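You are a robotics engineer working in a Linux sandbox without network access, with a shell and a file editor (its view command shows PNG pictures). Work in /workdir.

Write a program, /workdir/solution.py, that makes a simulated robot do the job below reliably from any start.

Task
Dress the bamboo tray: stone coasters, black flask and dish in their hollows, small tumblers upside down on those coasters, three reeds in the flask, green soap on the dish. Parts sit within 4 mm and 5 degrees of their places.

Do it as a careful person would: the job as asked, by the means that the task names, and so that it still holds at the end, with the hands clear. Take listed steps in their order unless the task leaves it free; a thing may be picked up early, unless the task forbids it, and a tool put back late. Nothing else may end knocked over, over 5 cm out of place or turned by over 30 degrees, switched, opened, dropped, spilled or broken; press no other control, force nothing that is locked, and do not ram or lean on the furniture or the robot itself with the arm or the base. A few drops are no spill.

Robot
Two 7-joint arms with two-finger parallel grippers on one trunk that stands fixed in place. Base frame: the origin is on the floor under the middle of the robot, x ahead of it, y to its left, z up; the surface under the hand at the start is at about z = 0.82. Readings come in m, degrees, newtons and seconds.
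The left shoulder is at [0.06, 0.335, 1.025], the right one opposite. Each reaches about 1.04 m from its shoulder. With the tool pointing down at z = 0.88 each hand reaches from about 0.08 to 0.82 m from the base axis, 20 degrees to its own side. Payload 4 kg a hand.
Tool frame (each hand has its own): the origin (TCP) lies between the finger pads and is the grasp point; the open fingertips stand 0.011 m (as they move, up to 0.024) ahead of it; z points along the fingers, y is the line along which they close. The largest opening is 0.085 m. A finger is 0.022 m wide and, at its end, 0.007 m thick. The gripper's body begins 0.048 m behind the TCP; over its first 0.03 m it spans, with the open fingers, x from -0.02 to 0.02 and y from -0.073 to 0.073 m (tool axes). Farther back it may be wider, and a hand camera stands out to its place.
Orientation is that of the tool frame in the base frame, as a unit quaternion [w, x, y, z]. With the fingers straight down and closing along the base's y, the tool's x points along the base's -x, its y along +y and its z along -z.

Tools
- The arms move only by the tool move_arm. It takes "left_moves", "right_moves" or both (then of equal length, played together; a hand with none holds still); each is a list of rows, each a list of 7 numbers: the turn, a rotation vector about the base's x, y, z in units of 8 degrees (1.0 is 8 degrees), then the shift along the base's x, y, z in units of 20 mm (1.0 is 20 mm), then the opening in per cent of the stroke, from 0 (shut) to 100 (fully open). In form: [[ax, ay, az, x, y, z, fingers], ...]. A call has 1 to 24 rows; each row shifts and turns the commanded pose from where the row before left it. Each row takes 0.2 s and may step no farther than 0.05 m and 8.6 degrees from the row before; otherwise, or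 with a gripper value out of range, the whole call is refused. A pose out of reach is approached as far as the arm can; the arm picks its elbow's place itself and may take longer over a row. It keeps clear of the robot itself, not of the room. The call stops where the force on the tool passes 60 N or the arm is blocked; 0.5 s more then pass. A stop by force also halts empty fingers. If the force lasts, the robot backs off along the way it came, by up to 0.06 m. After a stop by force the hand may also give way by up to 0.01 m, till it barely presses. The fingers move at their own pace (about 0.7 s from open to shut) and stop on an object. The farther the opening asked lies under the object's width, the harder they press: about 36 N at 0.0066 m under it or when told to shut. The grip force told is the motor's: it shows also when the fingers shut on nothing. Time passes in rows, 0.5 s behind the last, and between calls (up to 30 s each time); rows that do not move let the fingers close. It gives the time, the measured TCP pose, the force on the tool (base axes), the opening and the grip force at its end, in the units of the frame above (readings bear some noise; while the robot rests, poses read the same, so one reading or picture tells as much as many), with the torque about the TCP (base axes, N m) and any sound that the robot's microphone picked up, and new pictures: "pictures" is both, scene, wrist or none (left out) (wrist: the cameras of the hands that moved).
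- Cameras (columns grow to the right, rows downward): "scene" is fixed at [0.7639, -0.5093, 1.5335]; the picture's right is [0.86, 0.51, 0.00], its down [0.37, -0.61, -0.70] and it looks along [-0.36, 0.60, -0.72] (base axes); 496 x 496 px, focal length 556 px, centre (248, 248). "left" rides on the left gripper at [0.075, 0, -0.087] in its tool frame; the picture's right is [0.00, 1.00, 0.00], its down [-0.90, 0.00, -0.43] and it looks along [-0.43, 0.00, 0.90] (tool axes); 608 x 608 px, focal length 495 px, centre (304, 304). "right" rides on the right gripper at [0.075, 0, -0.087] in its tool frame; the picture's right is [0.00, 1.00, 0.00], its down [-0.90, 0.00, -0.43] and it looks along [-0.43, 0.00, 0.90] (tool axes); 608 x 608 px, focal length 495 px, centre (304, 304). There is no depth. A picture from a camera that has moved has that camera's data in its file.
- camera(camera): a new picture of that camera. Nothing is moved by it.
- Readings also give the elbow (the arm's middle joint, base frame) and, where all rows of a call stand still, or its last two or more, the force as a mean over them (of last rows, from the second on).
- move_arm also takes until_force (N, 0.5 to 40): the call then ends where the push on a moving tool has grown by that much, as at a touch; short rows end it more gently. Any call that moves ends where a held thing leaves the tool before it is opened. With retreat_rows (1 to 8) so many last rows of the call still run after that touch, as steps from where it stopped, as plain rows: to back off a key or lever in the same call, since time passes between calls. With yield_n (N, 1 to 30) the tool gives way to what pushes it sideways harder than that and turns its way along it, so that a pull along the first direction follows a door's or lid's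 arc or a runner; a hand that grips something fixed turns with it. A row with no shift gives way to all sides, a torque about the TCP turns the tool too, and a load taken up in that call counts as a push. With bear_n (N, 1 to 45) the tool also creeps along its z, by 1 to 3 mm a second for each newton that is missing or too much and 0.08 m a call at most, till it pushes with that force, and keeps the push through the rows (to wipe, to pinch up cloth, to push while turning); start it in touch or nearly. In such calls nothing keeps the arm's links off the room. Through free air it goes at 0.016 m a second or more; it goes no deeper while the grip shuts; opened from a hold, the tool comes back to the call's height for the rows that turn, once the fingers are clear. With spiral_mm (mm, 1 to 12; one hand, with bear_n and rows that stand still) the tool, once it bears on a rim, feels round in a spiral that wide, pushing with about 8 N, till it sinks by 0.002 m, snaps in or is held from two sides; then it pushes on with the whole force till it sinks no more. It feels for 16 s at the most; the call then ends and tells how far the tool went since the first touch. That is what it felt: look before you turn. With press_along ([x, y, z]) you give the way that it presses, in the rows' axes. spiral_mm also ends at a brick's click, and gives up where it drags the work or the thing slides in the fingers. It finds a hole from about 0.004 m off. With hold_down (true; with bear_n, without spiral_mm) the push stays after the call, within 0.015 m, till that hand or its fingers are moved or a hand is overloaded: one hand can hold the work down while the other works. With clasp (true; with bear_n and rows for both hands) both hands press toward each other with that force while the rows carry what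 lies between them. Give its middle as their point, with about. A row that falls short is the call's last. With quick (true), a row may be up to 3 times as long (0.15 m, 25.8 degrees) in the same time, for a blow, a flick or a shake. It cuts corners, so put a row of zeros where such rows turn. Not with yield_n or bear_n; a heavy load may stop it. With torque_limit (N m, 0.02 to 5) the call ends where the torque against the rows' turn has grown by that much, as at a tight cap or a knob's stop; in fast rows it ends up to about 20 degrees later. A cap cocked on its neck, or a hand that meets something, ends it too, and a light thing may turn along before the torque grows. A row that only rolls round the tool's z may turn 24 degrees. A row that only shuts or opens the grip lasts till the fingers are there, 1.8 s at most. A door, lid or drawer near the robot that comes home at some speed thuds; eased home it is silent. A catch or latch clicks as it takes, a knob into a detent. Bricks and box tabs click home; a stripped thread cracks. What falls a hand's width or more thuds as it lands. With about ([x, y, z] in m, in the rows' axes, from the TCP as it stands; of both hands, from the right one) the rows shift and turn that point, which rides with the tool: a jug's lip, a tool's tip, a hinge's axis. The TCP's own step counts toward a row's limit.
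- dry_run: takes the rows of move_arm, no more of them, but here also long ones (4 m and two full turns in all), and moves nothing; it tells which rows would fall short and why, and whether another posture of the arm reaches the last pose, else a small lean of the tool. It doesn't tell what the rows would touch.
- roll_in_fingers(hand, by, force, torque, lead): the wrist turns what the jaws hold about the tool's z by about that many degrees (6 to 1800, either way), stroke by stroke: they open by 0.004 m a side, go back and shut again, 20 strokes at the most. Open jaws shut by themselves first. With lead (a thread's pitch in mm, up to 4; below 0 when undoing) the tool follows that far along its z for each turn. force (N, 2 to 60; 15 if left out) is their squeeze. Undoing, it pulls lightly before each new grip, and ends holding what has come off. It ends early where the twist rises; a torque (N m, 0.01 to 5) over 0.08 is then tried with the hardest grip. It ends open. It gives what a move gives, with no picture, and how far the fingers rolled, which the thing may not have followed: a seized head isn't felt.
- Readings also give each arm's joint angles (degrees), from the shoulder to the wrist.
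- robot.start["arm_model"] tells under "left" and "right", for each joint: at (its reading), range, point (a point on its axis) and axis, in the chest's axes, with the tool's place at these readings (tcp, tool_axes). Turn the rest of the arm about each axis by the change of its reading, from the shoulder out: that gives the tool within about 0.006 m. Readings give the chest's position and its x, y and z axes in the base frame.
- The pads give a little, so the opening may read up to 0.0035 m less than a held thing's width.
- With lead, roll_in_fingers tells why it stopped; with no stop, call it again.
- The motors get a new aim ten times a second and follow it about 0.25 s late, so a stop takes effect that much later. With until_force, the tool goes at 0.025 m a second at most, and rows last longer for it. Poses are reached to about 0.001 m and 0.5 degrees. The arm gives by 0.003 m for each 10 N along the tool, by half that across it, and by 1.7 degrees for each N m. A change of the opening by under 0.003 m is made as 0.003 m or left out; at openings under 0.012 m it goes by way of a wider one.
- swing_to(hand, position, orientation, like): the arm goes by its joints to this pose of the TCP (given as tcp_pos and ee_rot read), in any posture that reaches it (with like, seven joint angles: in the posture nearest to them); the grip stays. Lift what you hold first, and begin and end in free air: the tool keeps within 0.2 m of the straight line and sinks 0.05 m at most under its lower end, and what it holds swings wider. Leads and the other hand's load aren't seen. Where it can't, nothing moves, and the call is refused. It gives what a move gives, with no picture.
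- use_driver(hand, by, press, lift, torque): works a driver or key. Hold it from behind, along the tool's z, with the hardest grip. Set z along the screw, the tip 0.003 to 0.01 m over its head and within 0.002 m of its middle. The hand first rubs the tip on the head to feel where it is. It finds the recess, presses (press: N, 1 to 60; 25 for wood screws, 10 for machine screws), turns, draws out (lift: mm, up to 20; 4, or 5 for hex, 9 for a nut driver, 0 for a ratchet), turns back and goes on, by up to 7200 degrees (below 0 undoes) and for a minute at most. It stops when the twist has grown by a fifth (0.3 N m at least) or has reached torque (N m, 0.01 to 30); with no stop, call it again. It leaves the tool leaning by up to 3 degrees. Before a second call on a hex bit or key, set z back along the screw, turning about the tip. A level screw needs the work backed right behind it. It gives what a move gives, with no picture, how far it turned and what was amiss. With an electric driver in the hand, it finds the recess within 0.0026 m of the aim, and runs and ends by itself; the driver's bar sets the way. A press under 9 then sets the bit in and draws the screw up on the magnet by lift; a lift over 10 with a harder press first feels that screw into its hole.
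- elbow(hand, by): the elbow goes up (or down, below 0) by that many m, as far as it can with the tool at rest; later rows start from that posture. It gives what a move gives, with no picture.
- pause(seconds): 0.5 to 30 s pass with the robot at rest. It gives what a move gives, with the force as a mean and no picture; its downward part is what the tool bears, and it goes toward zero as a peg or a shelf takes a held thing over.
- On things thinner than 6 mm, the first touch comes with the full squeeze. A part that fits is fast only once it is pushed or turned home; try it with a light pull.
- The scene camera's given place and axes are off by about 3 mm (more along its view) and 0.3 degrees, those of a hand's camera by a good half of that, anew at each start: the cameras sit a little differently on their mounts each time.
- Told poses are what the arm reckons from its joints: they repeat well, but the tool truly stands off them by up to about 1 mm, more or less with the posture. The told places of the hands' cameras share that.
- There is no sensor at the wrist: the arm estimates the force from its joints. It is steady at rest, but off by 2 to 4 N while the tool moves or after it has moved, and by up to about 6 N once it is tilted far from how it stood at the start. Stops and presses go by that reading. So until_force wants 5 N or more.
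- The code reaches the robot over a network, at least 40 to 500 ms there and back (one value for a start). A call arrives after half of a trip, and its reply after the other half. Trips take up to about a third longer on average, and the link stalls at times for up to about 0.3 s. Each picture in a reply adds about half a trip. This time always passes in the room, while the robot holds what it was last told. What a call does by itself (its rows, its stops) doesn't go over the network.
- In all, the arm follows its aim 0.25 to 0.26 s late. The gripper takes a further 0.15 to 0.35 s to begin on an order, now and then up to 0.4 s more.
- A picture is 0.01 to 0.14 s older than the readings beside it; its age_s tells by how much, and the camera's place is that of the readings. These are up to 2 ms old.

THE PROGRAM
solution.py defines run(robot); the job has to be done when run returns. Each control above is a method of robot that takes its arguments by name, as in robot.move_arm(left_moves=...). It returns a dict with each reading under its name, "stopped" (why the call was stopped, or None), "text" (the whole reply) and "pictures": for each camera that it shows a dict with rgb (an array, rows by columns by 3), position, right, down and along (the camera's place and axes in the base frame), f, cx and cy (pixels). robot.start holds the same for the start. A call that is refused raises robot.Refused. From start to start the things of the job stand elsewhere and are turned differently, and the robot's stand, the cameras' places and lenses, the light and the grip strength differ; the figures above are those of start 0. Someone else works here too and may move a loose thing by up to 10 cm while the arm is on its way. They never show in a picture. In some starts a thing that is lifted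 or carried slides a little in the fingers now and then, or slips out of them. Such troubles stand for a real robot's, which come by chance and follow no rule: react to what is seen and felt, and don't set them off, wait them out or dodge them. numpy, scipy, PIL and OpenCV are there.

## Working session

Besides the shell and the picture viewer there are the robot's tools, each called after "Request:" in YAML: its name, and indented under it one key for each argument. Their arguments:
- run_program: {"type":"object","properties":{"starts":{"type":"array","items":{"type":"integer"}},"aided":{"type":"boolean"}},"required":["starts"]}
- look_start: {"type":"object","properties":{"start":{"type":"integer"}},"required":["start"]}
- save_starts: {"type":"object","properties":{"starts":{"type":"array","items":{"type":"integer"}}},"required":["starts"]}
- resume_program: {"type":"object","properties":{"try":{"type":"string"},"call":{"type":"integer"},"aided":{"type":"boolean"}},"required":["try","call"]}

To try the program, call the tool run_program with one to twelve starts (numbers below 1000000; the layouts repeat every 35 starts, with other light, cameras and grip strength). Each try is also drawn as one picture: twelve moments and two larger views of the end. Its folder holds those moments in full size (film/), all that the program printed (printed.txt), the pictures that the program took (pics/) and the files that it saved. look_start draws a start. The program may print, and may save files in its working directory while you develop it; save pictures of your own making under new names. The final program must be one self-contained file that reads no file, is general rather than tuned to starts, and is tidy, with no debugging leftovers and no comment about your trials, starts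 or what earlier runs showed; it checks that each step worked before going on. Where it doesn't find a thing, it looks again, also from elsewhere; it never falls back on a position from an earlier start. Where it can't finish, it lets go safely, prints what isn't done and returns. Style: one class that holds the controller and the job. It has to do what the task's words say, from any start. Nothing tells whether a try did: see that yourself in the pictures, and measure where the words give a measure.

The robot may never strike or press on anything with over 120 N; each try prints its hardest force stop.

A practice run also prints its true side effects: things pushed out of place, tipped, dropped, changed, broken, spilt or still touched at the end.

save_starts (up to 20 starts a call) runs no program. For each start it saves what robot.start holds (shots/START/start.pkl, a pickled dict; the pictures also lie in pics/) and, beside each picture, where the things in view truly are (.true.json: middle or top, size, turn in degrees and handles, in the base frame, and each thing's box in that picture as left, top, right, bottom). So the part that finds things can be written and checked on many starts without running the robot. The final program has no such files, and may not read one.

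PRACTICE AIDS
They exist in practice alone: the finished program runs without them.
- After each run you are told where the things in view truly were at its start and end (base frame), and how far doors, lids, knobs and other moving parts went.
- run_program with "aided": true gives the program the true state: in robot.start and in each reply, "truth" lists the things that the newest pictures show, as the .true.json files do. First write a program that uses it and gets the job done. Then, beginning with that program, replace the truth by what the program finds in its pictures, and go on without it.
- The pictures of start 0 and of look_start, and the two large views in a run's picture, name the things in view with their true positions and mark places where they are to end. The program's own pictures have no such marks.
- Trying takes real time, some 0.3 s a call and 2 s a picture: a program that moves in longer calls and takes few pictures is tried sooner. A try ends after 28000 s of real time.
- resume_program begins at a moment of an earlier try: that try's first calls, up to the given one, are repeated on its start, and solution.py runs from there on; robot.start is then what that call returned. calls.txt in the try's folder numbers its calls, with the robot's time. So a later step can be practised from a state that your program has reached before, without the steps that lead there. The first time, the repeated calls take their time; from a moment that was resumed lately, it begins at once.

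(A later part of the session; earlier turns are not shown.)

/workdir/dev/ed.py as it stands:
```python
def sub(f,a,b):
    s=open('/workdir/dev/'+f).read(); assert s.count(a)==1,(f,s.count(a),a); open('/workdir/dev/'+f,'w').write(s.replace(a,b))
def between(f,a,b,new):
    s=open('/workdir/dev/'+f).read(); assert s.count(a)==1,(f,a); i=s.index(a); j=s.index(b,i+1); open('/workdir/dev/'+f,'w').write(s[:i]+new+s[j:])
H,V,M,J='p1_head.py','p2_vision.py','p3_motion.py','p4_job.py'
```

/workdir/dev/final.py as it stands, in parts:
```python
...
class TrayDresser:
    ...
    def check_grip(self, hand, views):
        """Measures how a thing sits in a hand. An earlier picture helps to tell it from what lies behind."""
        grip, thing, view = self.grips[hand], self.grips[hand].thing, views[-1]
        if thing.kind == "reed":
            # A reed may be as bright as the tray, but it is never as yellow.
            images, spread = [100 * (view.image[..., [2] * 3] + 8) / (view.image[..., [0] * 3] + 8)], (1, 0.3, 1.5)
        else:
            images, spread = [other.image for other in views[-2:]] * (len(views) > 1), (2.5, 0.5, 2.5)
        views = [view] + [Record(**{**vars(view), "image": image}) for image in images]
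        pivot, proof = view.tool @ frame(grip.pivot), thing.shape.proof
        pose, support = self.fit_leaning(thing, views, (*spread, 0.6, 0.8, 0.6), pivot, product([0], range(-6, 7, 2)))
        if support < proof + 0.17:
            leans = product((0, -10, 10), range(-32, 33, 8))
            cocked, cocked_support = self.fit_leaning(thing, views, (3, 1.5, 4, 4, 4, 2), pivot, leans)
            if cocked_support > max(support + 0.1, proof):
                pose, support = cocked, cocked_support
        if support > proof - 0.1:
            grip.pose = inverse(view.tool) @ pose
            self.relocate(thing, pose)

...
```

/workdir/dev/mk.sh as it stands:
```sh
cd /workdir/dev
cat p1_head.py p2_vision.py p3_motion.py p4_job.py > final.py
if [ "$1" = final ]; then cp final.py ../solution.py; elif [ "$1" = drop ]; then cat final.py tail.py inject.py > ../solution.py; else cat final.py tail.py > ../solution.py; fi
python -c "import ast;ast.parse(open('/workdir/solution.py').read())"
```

View /tmp/a.png

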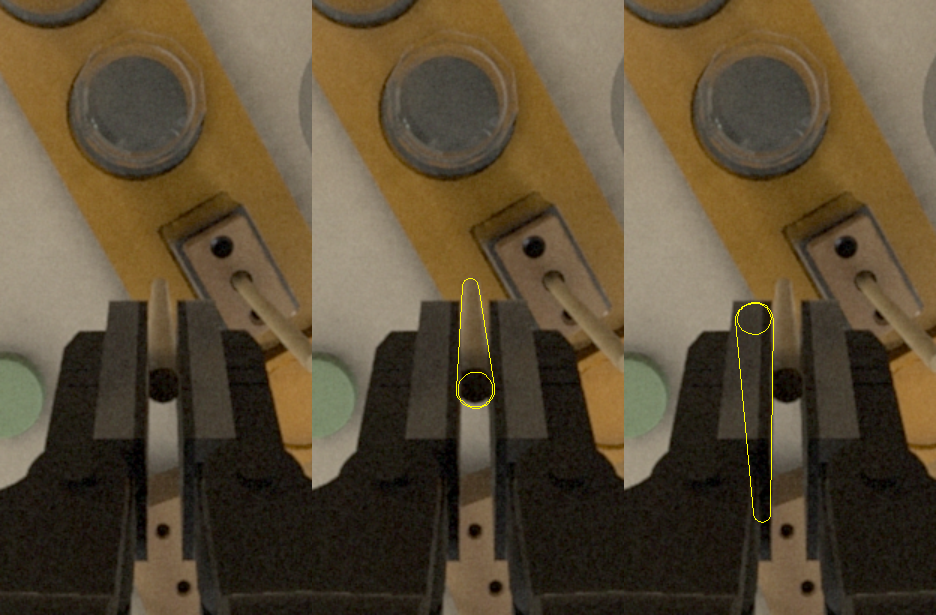

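```bash
cd /workdir/dev && cat > e93.py <<'E'
from ed import *
sub(J,'''        if support < proof + 0.17:
            leans =''','''        # A poor fit may mean that the thing is cocked. A reed sought that widely would be mistaken for a finger.
        if support < proof + 0.17 and thing.kind != "reed":
            leans =''')
E
python e93.py && sh mk.sh final && cmp final.py ../solution.py && diff old10/final.py final.py; awk 'length>120' final.py | wc -l
```

```text
1169c1169,1170
<         if support < proof + 0.17:
---
>         # A poor fit may mean that the thing is cocked. A reed sought that widely would be mistaken for a finger.
>         if support < proof + 0.17 and thing.kind != "reed":
0
```

Request:
run_program:
  starts: [272,273,274,275,276,277,278,279,280,281,282,305]
  aided: false

```text
start 272: the program ran to its end; ended at 535 s after 252 calls; force stops 0; side effects: none; picture: runs/033_start272/film.png
truly, at the start (base frame, m): bamboo tray middle [0.735, 0.1, 0.827], turned -90.0 degrees; stone coaster middle [0.648, 0.346, 0.825], turned 48.0 degrees; small tumbler middle [0.543, 0.263, 0.859], turned -90.0 degrees; stone coaster middle [0.628, 0.243, 0.825], turned 16.0 degrees; small tumbler middle [0.528, 0.164, 0.859], turned -113.0 degrees; scent flask middle [0.634, 0.138, 0.855], turned -26.0 degrees; thick reed middle [0.611, 0.018, 0.911], turned -89.0 degrees; thick reed middle [0.612, -0.014, 0.911], turned -89.0 degrees; thick reed middle [0.613, -0.046, 0.911], turned -89.0 degrees; small dish middle [0.519, -0.007, 0.827], turned -56.0 degrees; soap cake middle [0.714, -0.189, 0.828], turned 6.0 degrees; reed stand middle [0.614, -0.015, 0.837], turned -89.0 degrees; hair dryer middle [0.886, 0.395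, 0.857], turned -90.0 degrees
truly, at the end (base frame, m): bamboo tray middle [0.735, 0.1, 0.827], turned -90.0 degrees; stone coaster middle [0.736, 0.141, 0.836], turned 33.0 degrees; small tumbler middle [0.735, 0.227, 0.881], turned 120.0 degrees; stone coaster middle [0.736, 0.227, 0.836], turned 60.0 degrees; small tumbler middle [0.736, 0.142, 0.881], turned 113.0 degrees; scent flask middle [0.735, 0.058, 0.866], turned -90.0 degrees; thick reed middle [0.735, 0.058, 0.931], turned -29.0 degrees; thick reed middle [0.735, 0.078, 0.931], turned -43.0 degrees; thick reed middle [0.736, 0.038, 0.931], turned -59.0 degrees; small dish middle [0.736, -0.026, 0.838], turned 90.0 degrees; soap cake middle [0.736, -0.025, 0.851], turned -8.0 degrees
truly, parts that move: hair dryer switch slides from 0 (shut) to 16 (open) mm: -0 at the start, -0 to -0 on the way, -0 at the end; bamboo box drawer slides from 0 (shut) to 150 (open) mm: 0 at the start, 0 to 0 on the way, 0 at the end
The tray is dressed.

start 273: the program ran to its end; ended at 615 s after 310 calls; force stops 0; side effects: none; picture: runs/033_start273/film.png
truly, at the start (base frame, m): bamboo tray middle [0.785, -0.05, 0.827], turned -90.0 degrees; stone coaster middle [0.731, 0.215, 0.825], turned -3.0 degrees; small tumbler middle [0.58, 0.122, 0.859], turned 4.0 degrees; stone coaster middle [0.676, 0.047, 0.825], turned 123.0 degrees; small tumbler middle [0.57, -0.046, 0.859], turned -122.0 degrees; scent flask middle [0.728, -0.307, 0.855], turned -30.0 degrees; thick reed middle [0.655, -0.175, 0.911], turned -83.0 degrees; thick reed middle [0.659, -0.207, 0.911], turned -83.0 degrees; thick reed middle [0.663, -0.239, 0.911], turned -83.0 degrees; small dish middle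 [0.556, -0.231, 0.827], turned -2.0 degrees; soap cake middle [0.561, -0.14, 0.828], turned 57.0 degrees; reed stand middle [0.661, -0.209, 0.837], turned -83.0 degrees
truly, at the end (base frame, m): bamboo tray middle [0.785, -0.05, 0.827], turned -90.0 degrees; stone coaster middle [0.785, -0.008, 0.836], turned 1.0 degrees; small tumbler middle [0.785, 0.077, 0.881], turned 26.0 degrees; stone coaster middle [0.786, 0.076, 0.836], turned 95.0 degrees; small tumbler middle [0.785, -0.008, 0.881], turned 76.0 degrees; scent flask middle [0.785, -0.092, 0.866], turned -90.0 degrees; thick reed middle [0.784, -0.113, 0.931], turned -58.0 degrees; thick reed middle [0.785, -0.072, 0.931], turned 180.0 degrees; thick reed middle [0.785, -0.092, 0.931], turned -119.0 degrees; small dish middle [0.785, -0.176, 0.838], turned -90.0 degrees; soap cake middle [0.786, -0.175, 0.851], turned 27.0 degrees
truly, parts that move: bamboo box drawer slides from 0 (shut) to 150 (open) mm: 0 at the start, 0 to 0 on the way, 0 at the end
The tray is dressed.

start 274: the program ran to its end; ended at 559 s after 251 calls; force stops 0; side effects: none; picture: runs/033_start274/film.png
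truly, at the start (base frame, m): bamboo tray middle [0.682, -0.016, 0.827], turned -90.0 degrees; stone coaster middle [0.478, 0.147, 0.825], turned 9.0 degrees; small tumbler middle [0.566, 0.28, 0.859], turned -145.0 degrees; stone coaster middle [0.576, 0.11, 0.825], turned -75.0 degrees; small tumbler middle [0.459, -0.001, 0.859], turned -156.0 degrees; scent flask middle [0.547, -0.009, 0.855], turned -13.0 degrees; thick reed middle [0.587, -0.086, 0.911], turned -102.0 degrees; thick reed middle [0.58, -0.118, 0.911], turned -102.0 degrees; thick reed middle [0.574, -0.149, 0.911], turned -102.0 degrees; small dish middle [0.476, -0.208, 0.827], turned 9.0 degrees; soap cake middle [0.697, -0.263, 0.828], turned 7.0 degrees; reed stand middle [0.582, -0.12, 0.837], turned -102.0 degrees
truly, at the end (base frame, m): bamboo tray middle [0.682, -0.016, 0.827], turned -90.0 degrees; stone coaster middle [0.682, 0.026, 0.836], turned 23.0 degrees; small tumbler middle [0.682, 0.11, 0.881], turned 145.0 degrees; stone coaster middle [0.682, 0.11, 0.836], turned -90.0 degrees; small tumbler middle [0.682, 0.026, 0.881], turned 128.0 degrees; scent flask middle [0.683, -0.059, 0.866], turned 90.0 degrees; thick reed middle [0.682, -0.059, 0.931], turned -180.0 degrees; thick reed middle [0.683, -0.079, 0.931], turned -104.0 degrees; thick reed middle [0.682, -0.039, 0.931], turned -90.0 degrees; small dish middle [0.684, -0.142, 0.838], turned 90.0 degrees; soap cake middle [0.685, -0.142, 0.851], turned 67.0 degrees; drinking glass middle [0.633, -0.542, 0.864], turned -83.0 degrees
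truly, parts that move: hair dryer switch slides from 0 (shut) to 16 (open) mm: -0 at the start, -0 to -0 on the way, -0 at the end
The tray is dressed.

start 275: the program ran to its end; ended at 626 s after 258 calls; force stops 0; side effects: none; picture: runs/033_start275/film.png
truly, at the start (base frame, m): bamboo tray middle [0.735, -0.1, 0.827], turned -90.0 degrees; stone coaster middle [0.547, 0.042, 0.825], turned -88.0 degrees; small tumbler middle [0.611, 0.211, 0.859], turned -144.0 degrees; stone coaster middle [0.607, -0.114, 0.825], turned 154.0 degrees; small tumbler middle [0.519, -0.144, 0.859], turned 95.0 degrees; scent flask middle [0.523, -0.368, 0.855], turned -20.0 degrees; thick reed middle [0.637, -0.21, 0.911], turned -95.0 degrees; thick reed middle [0.634, -0.242, 0.911], turned -95.0 degrees; thick reed middle [0.632, -0.274, 0.911], turned -95.0 degrees; small dish middle [0.542, -0.272, 0.827], turned -94.0 degrees; soap cake middle [0.679, -0.399, 0.828], turned 108.0 degrees; reed stand middle [0.636, -0.244, 0.837], turned -95.0 degrees
truly, at the end (base frame, m): bamboo tray middle [0.735, -0.1, 0.827], turned -90.0 degrees; stone coaster middle [0.736, 0.026, 0.836], turned -119.0 degrees; small tumbler middle [0.735, 0.026, 0.881], turned -156.0 degrees; stone coaster middle [0.735, -0.058, 0.836], turned -161.0 degrees; small tumbler middle [0.735, -0.058, 0.881], turned -109.0 degrees; scent flask middle [0.735, -0.141, 0.866], turned -90.0 degrees; thick reed middle [0.735, -0.162, 0.931], turned -58.0 degrees; thick reed middle [0.736, -0.121, 0.931], turned -136.0 degrees; thick reed middle [0.735, -0.141, 0.931], turned -149.0 degrees; small dish middle [0.735, -0.225, 0.838], turned -90.0 degrees; soap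 cake middle [0.735, -0.225, 0.851], turned 108.0 degrees; drinking glass middle [0.683, -0.642, 0.864], turned -83.0 degrees
truly, parts that move: hair dryer switch slides from 0 (shut) to 16 (open) mm: -0 at the start, -0 to -0 on the way, -0 at the end; bamboo box drawer slides from 0 (shut) to 150 (open) mm: 0 at the start, 0 to 0 on the way, 0 at the end
The tray is dressed.

start 276: the program ran to its end; ended at 568 s after 273 calls; force stops 0; side effects: none; picture: runs/033_start276/film.png
truly, at the start (base frame, m): bamboo tray middle [0.685, -0.1, 0.827], turned -90.0 degrees; stone coaster middle [0.661, 0.147, 0.825], turned -48.0 degrees; small tumbler middle [0.499, 0.053, 0.859], turned -40.0 degrees; stone coaster middle [0.489, -0.073, 0.825], turned -100.0 degrees; small tumbler middle [0.663, -0.366, 0.859], turned 159.0 degrees; scent flask middle [0.585, -0.112, 0.855], turned -116.0 degrees; thick reed middle [0.572, -0.239, 0.911], turned -107.0 degrees; thick reed middle [0.562, -0.27, 0.911], turned -107.0 degrees; thick reed middle [0.553, -0.3, 0.911], turned -107.0 degrees; small dish middle [0.463, -0.225, 0.827], turned -133.0 degrees; soap cake middle [0.503, -0.365, 0.828], turned 178.0 degrees; reed stand middle [0.564, -0.272, 0.837], turned -107.0 degrees
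truly, at the end (base frame, m): bamboo tray middle [0.685, -0.1, 0.827], turned -90.0 degrees; stone coaster middle [0.685, 0.025, 0.836], turned -48.0 degrees; small tumbler middle [0.684, 0.027, 0.881], turned 24.0 degrees; stone coaster middle [0.686, -0.059, 0.836], turned -38.0 degrees; small tumbler middle [0.685, -0.058, 0.881], turned 171.0 degrees; scent flask middle [0.685, -0.143, 0.866], turned -90.0 degrees; thick reed middle [0.685, -0.142, 0.931], turned -149.0 degrees; thick reed middle [0.686, -0.163, 0.931], turned -104.0 degrees; thick reed middle [0.684, -0.122, 0.931], turned -15.0 degrees; small dish middle [0.685, -0.226, 0.838], turned -90.0 degrees; soap cake middle [0.684, -0.227, 0.851], turned 177.0 degrees; drinking glass middle [0.633, -0.642, 0.864], turned -83.0 degrees; cleaning cloth middle [0.547, 0.848, 0.823], its own corners [[0.437, 0.963, 0.823], [0.431, 0.745, 0.823], [0.651, 0.738, 0.823], [0.657, 0.955, 0.823]], 100% lying open
truly, parts that move: hair dryer switch slides from 0 (shut) to 16 (open) mm: -0 at the start, -0 to -0 on the way, -0 at the end
The tray is dressed.

start 277: the program ran to its end; ended at 591 s after 271 calls; force stops 0; side effects: none; picture: runs/033_start277/film.png
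truly, at the start (base frame, m): bamboo tray middle [0.772, -0.053, 0.827], turned -92.0 degrees; stone coaster middle [0.656, 0.308, 0.825], turned 11.0 degrees; small tumbler middle [0.563, 0.101, 0.859], turned -97.0 degrees; stone coaster middle [0.663, 0.21, 0.825], turned -34.0 degrees; small tumbler middle [0.588, 0.012, 0.859], turned 102.0 degrees; scent flask middle [0.66, -0.075, 0.855], turned -76.0 degrees; thick reed middle [0.668, -0.137, 0.911], turned -91.0 degrees; thick reed middle [0.668, -0.169, 0.911], turned -91.0 degrees; thick reed middle [0.667, -0.201, 0.911], turned -91.0 degrees; small dish middle [0.579, -0.257, 0.827], turned 58.0 degrees; soap cake middle [0.745, -0.326, 0.828], turned 179.0 degrees; reed stand middle [0.67, -0.171, 0.837], turned -91.0 degrees
truly, at the end (base frame, m): bamboo tray middle [0.772, -0.053, 0.827], turned -92.0 degrees; stone coaster middle [0.773, -0.012, 0.836], turned 22.0 degrees; small tumbler middle [0.773, -0.011, 0.881], turned 79.0 degrees; stone coaster middle [0.777, 0.073, 0.836], turned -21.0 degrees; small tumbler middle [0.776, 0.073, 0.881], turned -45.0 degrees; scent flask middle [0.77, -0.096, 0.866], turned -92.0 degrees; thick reed middle [0.769, -0.096, 0.931], turned -151.0 degrees; thick reed middle [0.77, -0.075, 0.931], turned -17.0 degrees; thick reed middle [0.769, -0.116, 0.931], turned -62.0 degrees; small dish middle [0.766, -0.179, 0.838], turned 88.0 degrees; soap cake middle [0.767, -0.179, 0.851], turned 176.0 degrees
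truly, parts that move: hair dryer switch slides from 0 (shut) to 16 (open) mm: -0 at the start, -0 to -0 on the way, -0 at the end
The tray is dressed.

start 278: the program ran to its end; ended at 583 s after 260 calls; force stops 0; side effects: none; picture: runs/033_start278/film.png
truly, at the start (base frame, m): bamboo tray middle [0.785, -0.05, 0.827], turned -90.0 degrees; stone coaster middle [0.755, 0.19, 0.825], turned -17.0 degrees; small tumbler middle [0.657, 0.277, 0.859], turned 139.0 degrees; stone coaster middle [0.643, 0.059, 0.825], turned 141.0 degrees; small tumbler middle [0.563, -0.055, 0.859], turned 40.0 degrees; scent flask middle [0.66, -0.109, 0.855], turned 9.0 degrees; thick reed middle [0.661, -0.169, 0.911], turned -90.0 degrees; thick reed middle [0.661, -0.201, 0.911], turned -90.0 degrees; thick reed middle [0.661, -0.233, 0.911], turned -90.0 degrees; small dish middle [0.574, -0.227, 0.827], turned 15.0 degrees; soap cake middle [0.684, -0.352, 0.828], turned -157.0 degrees; reed stand middle [0.663, -0.202, 0.837], turned -90.0 degrees
truly, at the end (base frame, m): bamboo tray middle [0.785, -0.05, 0.827], turned -90.0 degrees; stone coaster middle [0.785, 0.075, 0.836], turned -61.0 degrees; small tumbler middle [0.785, 0.076, 0.881], turned -65.0 degrees; stone coaster middle [0.785, -0.009, 0.836], turned -173.0 degrees; small tumbler middle [0.785, -0.008, 0.881], turned -10.0 degrees; scent flask middle [0.785, -0.092, 0.866], turned 90.0 degrees; thick reed middle [0.786, -0.092, 0.931], turned -30.0 degrees; thick reed middle [0.785, -0.112, 0.931], turned -135.0 degrees; thick reed middle [0.786, -0.072, 0.931], turned -75.0 degrees; small dish middle [0.786, -0.176, 0.838], turned 90.0 degrees; soap cake middle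 [0.785, -0.176, 0.851], turned -157.0 degrees
truly, parts that move: hair dryer switch slides from 0 (shut) to 16 (open) mm: -0 at the start, -0 to -0 on the way, -0 at the end
The tray is dressed.

start 279: the program ran to its end; ended at 561 s after 251 calls; force stops 0; side effects: none; picture: runs/033_start279/film.png
truly, at the start (base frame, m): bamboo tray middle [0.725, -0.152, 0.827], turned 90.0 degrees; stone coaster middle [0.726, 0.164, 0.825], turned -90.0 degrees; small tumbler middle [0.526, 0.054, 0.859], turned 16.0 degrees; stone coaster middle [0.617, -0.074, 0.825], turned -100.0 degrees; small tumbler middle [0.558, -0.307, 0.859], turned -81.0 degrees; scent flask middle [0.528, -0.057, 0.855], turned 60.0 degrees; thick reed middle [0.625, -0.211, 0.911], turned -90.0 degrees; thick reed middle [0.625, -0.243, 0.911], turned -90.0 degrees; thick reed middle [0.625, -0.275, 0.911], turned -90.0 degrees; small dish middle [0.524, -0.183, 0.827], turned -176.0 degrees; soap cake middle [0.59, 0.213, 0.828], turned 16.0 degrees; reed stand middle [0.627, -0.245, 0.837], turned -90.0 degrees
truly, at the end (base frame, m): bamboo tray middle [0.725, -0.152, 0.827], turned 90.0 degrees; stone coaster middle [0.725, -0.194, 0.836], turned -180.0 degrees; small tumbler middle [0.725, -0.195, 0.881], turned 45.0 degrees; stone coaster middle [0.726, -0.278, 0.836], turned -84.0 degrees; small tumbler middle [0.726, -0.279, 0.881], turned 33.0 degrees; scent flask middle [0.726, -0.111, 0.866], turned 90.0 degrees; thick reed middle [0.725, -0.111, 0.931], turned -165.0 degrees; thick reed middle [0.725, -0.131, 0.931], turned -120.0 degrees; thick reed middle [0.726, -0.091, 0.931], turned -29.0 degrees; small dish middle [0.725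, -0.027, 0.838], turned -90.0 degrees; soap cake middle [0.724, -0.028, 0.851], turned -44.0 degrees; drinking glass middle [0.683, -0.642, 0.864], turned -83.0 degrees
truly, parts that move: hair dryer switch slides from 0 (shut) to 16 (open) mm: -0 at the start, -0 to -0 on the way, -0 at the end
The tray is dressed.

start 280: the program ran to its end; ended at 593 s after 266 calls; force stops 0; side effects: none; picture: runs/033_start280/film.png
truly, at the start (base frame, m): bamboo tray middle [0.633, 0.066, 0.827], turned -91.0 degrees; stone coaster middle [0.436, 0.251, 0.825], turned -154.0 degrees; small tumbler middle [0.558, 0.298, 0.859], turned 80.0 degrees; stone coaster middle [0.515, 0.134, 0.825], turned -101.0 degrees; small tumbler middle [0.394, 0.046, 0.859], turned 103.0 degrees; scent flask middle [0.503, 0.023, 0.855], turned -69.0 degrees; thick reed middle [0.518, -0.083, 0.911], turned -95.0 degrees; thick reed middle [0.515, -0.115, 0.911], turned -95.0 degrees; thick reed middle [0.512, -0.147, 0.911], turned -95.0 degrees; small dish middle [0.422, -0.083, 0.827], turned -81.0 degrees; soap cake middle [0.499, -0.259, 0.828], turned 176.0 degrees; reed stand middle [0.517, -0.117, 0.837], turned -95.0 degrees; paper coaster middle [0.765, -0.102, 0.82], turned -111.0 degrees; drinking glass middle [0.583, -0.492, 0.864], turned -83.0 degrees; paper coaster middle [0.755, 0.022, 0.82], turned -103.0 degrees
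truly, at the end (base frame, m): bamboo tray middle [0.633, 0.066, 0.827], turned -91.0 degrees; stone coaster middle [0.634, 0.108, 0.836], turned -169.0 degrees; small tumbler middle [0.634, 0.191, 0.881], turned -82.0 degrees; stone coaster middle [0.634, 0.192, 0.836], turned -72.0 degrees; small tumbler middle [0.633, 0.107, 0.881], turned -163.0 degrees; scent flask middle [0.633, 0.023, 0.866], turned -91.0 degrees; thick reed middle [0.633, 0.024, 0.931], turned -46.0 degrees; thick reed middle [0.632, 0.043, 0.931], turned -91.0 degrees; thick reed middle [0.633, 0.003, 0.931], turned 0.0 degrees; small dish middle [0.631, -0.06, 0.838], turned -91.0 degrees; soap cake middle [0.632, -0.06, 0.851], turned -80.0 degrees; drinking glass middle [0.583, -0.492, 0.864], turned -83.0 degrees
truly, parts that move: hair dryer switch slides from 0 (shut) to 16 (open) mm: -0 at the start, -0 to -0 on the way, -0 at the end; bamboo box drawer slides from 0 (shut) to 150 (open) mm: 0 at the start, 0 to 0 on the way, 0 at the end
The tray is dressed.

start 281: the program ran to its end; ended at 588 s after 256 calls; force stops 0; side effects: none; picture: runs/033_start281/film.png
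truly, at the start (base frame, m): bamboo tray middle [0.774, -0.041, 0.827], turned -91.0 degrees; stone coaster middle [0.673, 0.105, 0.825], turned -90.0 degrees; small tumbler middle [0.595, 0.1, 0.859], turned 97.0 degrees; stone coaster middle [0.636, 0.011, 0.825], turned -83.0 degrees; small tumbler middle [0.61, 0.189, 0.859], turned -88.0 degrees; scent flask middle [0.66, -0.091, 0.855], turned -75.0 degrees; thick reed middle [0.666, -0.161, 0.911], turned -85.0 degrees; thick reed middle [0.669, -0.192, 0.911], turned -85.0 degrees; thick reed middle [0.671, -0.224, 0.911], turned -85.0 degrees; small dish middle [0.584, -0.171, 0.827], turned -99.0 degrees; soap cake middle [0.574, -0.274, 0.828], turned 158.0 degrees; reed stand middle [0.671, -0.194, 0.837], turned -85.0 degrees
truly, at the end (base frame, m): bamboo tray middle [0.774, -0.041, 0.827], turned -91.0 degrees; stone coaster middle [0.777, 0.085, 0.836], turned -106.0 degrees; small tumbler middle [0.777, 0.085, 0.881], turned -67.0 degrees; stone coaster middle [0.775, 0.001, 0.836], turned -99.0 degrees; small tumbler middle [0.775, 0.001, 0.881], turned 117.0 degrees; scent flask middle [0.773, -0.084, 0.866], turned -92.0 degrees; thick reed middle [0.773, -0.084, 0.931], turned -152.0 degrees; thick reed middle [0.774, -0.063, 0.931], turned -17.0 degrees; thick reed middle [0.772, -0.104, 0.931], turned -61.0 degrees; small dish middle [0.771, -0.168, 0.838], turned -92.0 degrees; soap cake middle [0.771, -0.167, 0.851], turned -129.0 degrees
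truly, parts that move: hair dryer switch slides from 0 (shut) to 16 (open) mm: -0 at the start, -0 to -0 on the way, -0 at the end
The tray is dressed.

start 282: the program ran to its end; ended at 670 s after 283 calls; force stops 0; side effects: none; picture: runs/033_start282/film.png
truly, at the start (base frame, m): bamboo tray middle [0.797, -0.105, 0.827], turned 87.0 degrees; stone coaster middle [0.594, 0.189, 0.825], turned -3.0 degrees; small tumbler middle [0.566, 0.105, 0.859], turned -71.0 degrees; stone coaster middle [0.736, 0.184, 0.825], turned -22.0 degrees; small tumbler middle [0.56, -0.025, 0.859], turned -144.0 degrees; scent flask middle [0.644, -0.044, 0.855], turned 112.0 degrees; thick reed middle [0.668, -0.141, 0.911], turned -96.0 degrees; thick reed middle [0.665, -0.173, 0.911], turned -96.0 degrees; thick reed middle [0.661, -0.205, 0.911], turned -96.0 degrees; small dish middle [0.572, -0.164, 0.827], turned 4.0 degrees; soap cake middle [0.692, 0.039, 0.828], turned -4.0 degrees; reed stand middle [0.666, -0.175, 0.837], turned -96.0 degrees
truly, at the end (base frame, m): bamboo tray middle [0.797, -0.105, 0.827], turned 87.0 degrees; stone coaster middle [0.795, -0.147, 0.836], turned 10.0 degrees; small tumbler middle [0.796, -0.147, 0.881], turned 69.0 degrees; stone coaster middle [0.791, -0.23, 0.836], turned 5.0 degrees; small tumbler middle [0.792, -0.231, 0.881], turned 82.0 degrees; scent flask middle [0.799, -0.063, 0.866], turned 87.0 degrees; thick reed middle [0.799, -0.062, 0.931], turned -63.0 degrees; thick reed middle [0.801, -0.043, 0.931], turned -17.0 degrees; thick reed middle [0.797, -0.083, 0.931], turned -78.0 degrees; small dish middle [0.802, 0.021, 0.838], turned -92.0 degrees; soap cake middle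 [0.803, 0.022, 0.851], turned 23.0 degrees
The tray is dressed.

start 305: the program ran to its end; ended at 675 s after 284 calls; force stops 0; side effects: none; picture: runs/033_start305/film.png
truly, at the start (base frame, m): bamboo tray middle [0.685, -0.05, 0.827], turned -90.0 degrees; stone coaster middle [0.572, 0.121, 0.825], turned -105.0 degrees; small tumbler middle [0.642, 0.231, 0.859], turned 48.0 degrees; stone coaster middle [0.573, 0.014, 0.825], turned -82.0 degrees; small tumbler middle [0.439, -0.066, 0.859], turned 11.0 degrees; scent flask middle [0.489, 0.116, 0.855], turned 1.0 degrees; thick reed middle [0.558, -0.141, 0.911], turned -103.0 degrees; thick reed middle [0.55, -0.173, 0.911], turned -103.0 degrees; thick reed middle [0.543, -0.204, 0.911], turned -103.0 degrees; small dish middle [0.539, -0.299, 0.827], turned -51.0 degrees; soap cake middle [0.536, -0.079, 0.828], turned 156.0 degrees; reed stand middle [0.552, -0.175, 0.837], turned -103.0 degrees
truly, at the end (base frame, m): bamboo tray middle [0.685, -0.05, 0.827], turned -90.0 degrees; stone coaster middle [0.685, 0.076, 0.836], turned -105.0 degrees; small tumbler middle [0.685, 0.074, 0.881], turned 25.0 degrees; stone coaster middle [0.685, -0.009, 0.836], turned -127.0 degrees; small tumbler middle [0.684, -0.008, 0.881], turned 34.0 degrees; scent flask middle [0.685, -0.092, 0.866], turned -90.0 degrees; thick reed middle [0.685, -0.092, 0.931], turned -166.0 degrees; thick reed middle [0.686, -0.072, 0.931], turned -122.0 degrees; thick reed middle [0.685, -0.112, 0.931], turned -15.0 degrees; small dish middle [0.685, -0.175, 0.838], turned 90.0 degrees; soap cake middle [0.686, -0.175, 0.851], turned 96.0 degrees; drinking glass middle [0.633, -0.592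, 0.864], turned -83.0 degrees
truly, parts that move: hair dryer switch slides from 0 (shut) to 16 (open) mm: -0 at the start, -0 to -0 on the way, -0 at the end
The tray is dressed.
```

```bash
cd /workdir; ls -la solution.py; ls runs | grep '^033'; d=$(ls -d runs/033_start* | head -1); ls $d; ls $d/pics | head -20; cat $d/printed.txt; f=$(ls $d/pics/*.json | sed -n 10p); cat $f; for d in runs/033_start*; do echo "$d: $(wc -l < $d/calls.txt) calls, $(ls $d/pics/*.png | wc -l) pics; printed: $(cat $d/printed.txt | tr '\n' '|')"; done
```

```text
-rw-r--r-- 1 agent agent 77699 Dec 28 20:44 solution.py
033_start272
033_start273
033_start274
033_start275
033_start276
033_start277
033_start278
033_start279
033_start280
033_start281
033_start282
033_start305
calls.txt
film
film.png
pics
printed.txt
solution.py
000_left.json
000_left.png
000_right.json
000_right.png
000_scene.json
000_scene.png
006_left.json
006_left.png
008_left.json
008_left.png
011_left.json
011_left.png
014_left.json
014_left.png
018_right.json
018_right.png
020_right.json
020_right.png
023_right.json
023_right.png
The tray is dressed.
{"position": [0.6248, -0.13, 1.2716], "right": [0.0033, -1.0, 0.0011], "down": [-0.9992, -0.0033, -0.0406], "along": [0.0406, -0.001, -0.9992], "f": 494.8, "cx": 304.0, "cy": 304.0, "age_s": 0.041}runs/033_start272: 252 calls, 73 pics; printed: The tray is dressed.|
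runs/033_start273: 310 calls, 100 pics; printed: The tray is dressed.|
runs/033_start274: 251 calls, 74 pics; printed: The tray is dressed.|
runs/033_start275: 258 calls, 73 pics; printed: The tray is dressed.|
runs/033_start276: 273 calls, 82 pics; printed: The tray is dressed.|
runs/033_start277: 271 calls, 81 pics; printed: The tray is dressed.|
runs/033_start278: 260 calls, 74 pics; printed: The tray is dressed.|
runs/033_start279: 251 calls, 73 pics; printed: The tray is dressed.|
runs/033_start280: 266 calls, 74 pics; printed: The tray is dressed.|
runs/033_start281: 256 calls, 72 pics; printed: The tray is dressed.|
runs/033_start282: 283 calls, 82 pics; printed: The tray is dressed.|
runs/033_start305: 284 calls, 83 pics; printed: The tray is dressed.|
```

```bash
cd /workdir; grep -n "def " solution.py; sed -n 1,60p solution.py
```

```text
22:def frame(position=(0, 0, 0), rotation=None):
30:def turn(axis, degrees):
34:def raised(pose, height):
38:def inverse(pose):
42:def carried(pose, points):
50:def twisted(pose, twist):
55:def twist_between(start, end):
59:def way_between(start, end, count):
68:def length(vectors):
72:def unit(vectors):
76:def angle(first, second, about=None):
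83:def on_level(eye, points, height):
88:def ring(half_x, half_y, corner, z, x=0.0):
98:def circle(radius, z, x=0.0):
102:def body_edges(rings, sharp, ribbed=False):
115:def box_edges(half_x, half_y, height):
119:def block_edges(profile, corner, sharp):
123:def round_edges(profile, sharp=(0, 0, 0, 0)):
127:def disc_edges(radius, height, bevel):
131:def face_edges(outline):
137:def solid(pose, half, is_round=False):
142:def distance(body, points):
151:def hides(body, eye, points):
167:def shape(half, edges, tint, repeat=1, grip=0.0, proof=0.42, falls=(), is_clear=False):
246:def pointing(position, heading, lean):
251:def shoulder(hand):
255:def parked(hand):
260:def ready(hand):
265:def fingertip(opening):
270:def finger_solids(tool, opening):
279:def hand_solids(tool, opening):
285:def pad_edges(opening):
300:def hand_spheres(opening):
322:    def __init__(self, robot):
338:    def view(self, hand):
352:    def project(view, points):
358:    def visible(self, view, points, blockers):
368:    def outline(edges, pose, eye, is_clear):
375:    def edge_cues(self, view, edges, pose, anchor, blockers=(), is_clear=False):
401:    def crests(contrast):
408:    def align(self, cues, spread):
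436:    def calibrate(self, hand, views):
438:        def cues(twist):
450:    def fit(self, thing, views, spread, anchor=None, guess=None):
457:        def moved(twist):
460:        def cues(twist):
470:    def fit_leaning(self, thing, views, spread, anchor, leans):
472:        def merit(fit):
478:    def has_tint(self, thing, pose, views):
493:    def edge_map(self, views, corner, size, masks, faintest):
512:    def sightings(self, thing, rest, views, low, high, masks):
548:    def body(thing, pose=None, margin=0.0):
553:    def filling(self, thing, pose, spread=0.35):
557:    def gap(self, thing, pose, others):
561:    def holder(self, thing):
564:    def told_tool(self, hand):
574:    def known(self):
577:    def relocate(self, thing, pose):
585:    def bases(self, thing):
591:    def note(self, reply):
597:    def play(self, hand, rows, **options):
607:    def move(self, hand, *poses, pace=0.03, **options):
619:    def shift(self, hand, step, **options):
622:    def feel(self, hand, pose, pace=0.0015):
626:    def set_fingers(self, hand, opening):
630:    def is_gripping(self, hand, force=2):
634:    def look(self, hand):
638:    def follow_route(self, hand, goal):
642:    def travel(self, hand, goal):
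650:    def is_wound(self, hand):
655:    def unwind(self, hand):
662:    def swing(self, hand, goal):
670:    def park(self, hand):
676:    def posture(hand, tools):
690:    def strain(self, hand, tools):
696:    def crowding(self, tools, spheres, margin, extra=(), skipped=None, beneath=()):
700:        def gaps(body):
712:    def spheres(self, hand):
723:    def route(self, hand, goal):
734:        def lifted(tool):
762:    def other(hand):
766:    def stance(thing, pose):
777:    def grasps(self, thing, pose):
812:    def cruise(self, thing, pose):
817:    def difficulty(self, hand, grasps, poses, gap, rise, beneath):
831:    def misses_at(self, thing, pose):
835:    def take_costs(self, hand, thing, grasps):
842:    def put_costs(self, hand, grasps, seat):
850:    def righting_costs(self, hand, thing, grasps):
858:    def seat_pose(seat, spin=0.0, rise=0.0):
864:    def needs_passing(self, thing):
871:    def can_seat(self, hand):
876:    def has_room(self, thing):
881:    def plan_pass(self, giver, grasp):
905:    def plan_take(self, thing):
921:    def rest_poses(self, thing, level=0.0):
929:    def spare_seat(self, hand):
952:    def add(self, kind, home=None):
969:    def note_seated(self, thing, seat, spin=0.0):
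973:    def note_found(self, thing, place):
979:    def seat_on(base, pose, depth=0.0, needs=None):
984:    def scan(self, heading=0):
994:    def survey(self):
1017:    def search(self, thing, views, low, high):
1035:    def try_out(self, thing, guess, views, others):
1052:    def track(self, thing, views):
1077:    def track_base(self, base, views):
1085:    def correct_height(self, view, error):
1092:    def confirm(self, thing, views):
1097:    def look_down(self, point, height, aside=0.0):
1110:    def inspect(self, thing):
1122:    def find(self, thing):
1152:    def locate(self, thing):
1158:    def check_grip(self, hand, views):
1179:    def misfit(self, thing):
1186:    def is_seated(self, thing):
1191:    def pick(self, hand, grasp):
1220:    def close(self, hand, grasp):
1231:    def release(self, hand):
1234:    def still_holds(self, hand):
1241:    def pass_over(self, giver, meeting):
1252:        def before(gap):
1274:    def put(self, hand, seat):
1286:        def aim(rise):
1289:        def above(rise):
1292:        def way_to(rise):
1295:        def measure(is_grip_seen=thing.kind != "reed"):
1327:    def set_aside(self, hand):
1344:    def advance(self, thing):
1365:    def settle(self, thing):
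1375:    def assign(self, kind, seat):
1382:    def parts(self):
1396:    def review(self, parts):
1404:    def dress(self):
1419:    def work(self):
1433:def run(robot):
"""Dresses the bamboo tray with coasters, flask, dish, upturned tumblers, reeds and soap.

Things are found by fitting their edges to the pictures of the hand cameras. Grasps and
paths are chosen for reach and clearance. Every step is checked and redone if it failed.
Lengths are in metres; poses are 4 x 4 transforms, a thing's with its origin under its middle.
"""
from contextlib import suppress
from itertools import product
from types import SimpleNamespace as Record

import cv2
import numpy as np
from scipy import ndimage
from scipy.spatial.transform import Rotation


# ---------------------------------------------------------------- geometry

UP = np.array([0.0, 0.0, 1.0])


def frame(position=(0, 0, 0), rotation=None):
    pose = np.eye(4)
    pose[:3, 3] = position
    if rotation is not None:
        pose[:3, :3] = rotation
    return pose


def turn(axis, degrees):
    return frame(rotation=Rotation.from_euler(axis, degrees, degrees=True).as_matrix())


def raised(pose, height):
    return frame(height * UP) @ pose


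def inverse(pose):
    return np.linalg.inv(pose)


def carried(pose, points):
    """Points of a frame (or of several frames), told in the parent frame."""
    points = np.asarray(points, float)
    if points.ndim == 1:
        return pose[..., :3, :3] @ points + pose[..., :3, 3]
    return points @ np.swapaxes(pose[..., :3, :3], -1, -2) + pose[..., None, :3, 3]


def twisted(pose, twist):
    """The pose shifted by twist[:3] and turned about its own origin by twist[3:], in the parent's axes."""
    return frame(pose[:3, 3] + twist[:3], Rotation.from_rotvec(twist[3:]).as_matrix() @ pose[:3, :3])


def twist_between(start, end):
    return np.r_[end[:3, 3] - start[:3, 3], Rotation.from_matrix(end[:3, :3] @ start[:3, :3].T).as_rotvec()]


def way_between(start, end, count):
    """Evenly spaced poses after one pose and up to another."""
```

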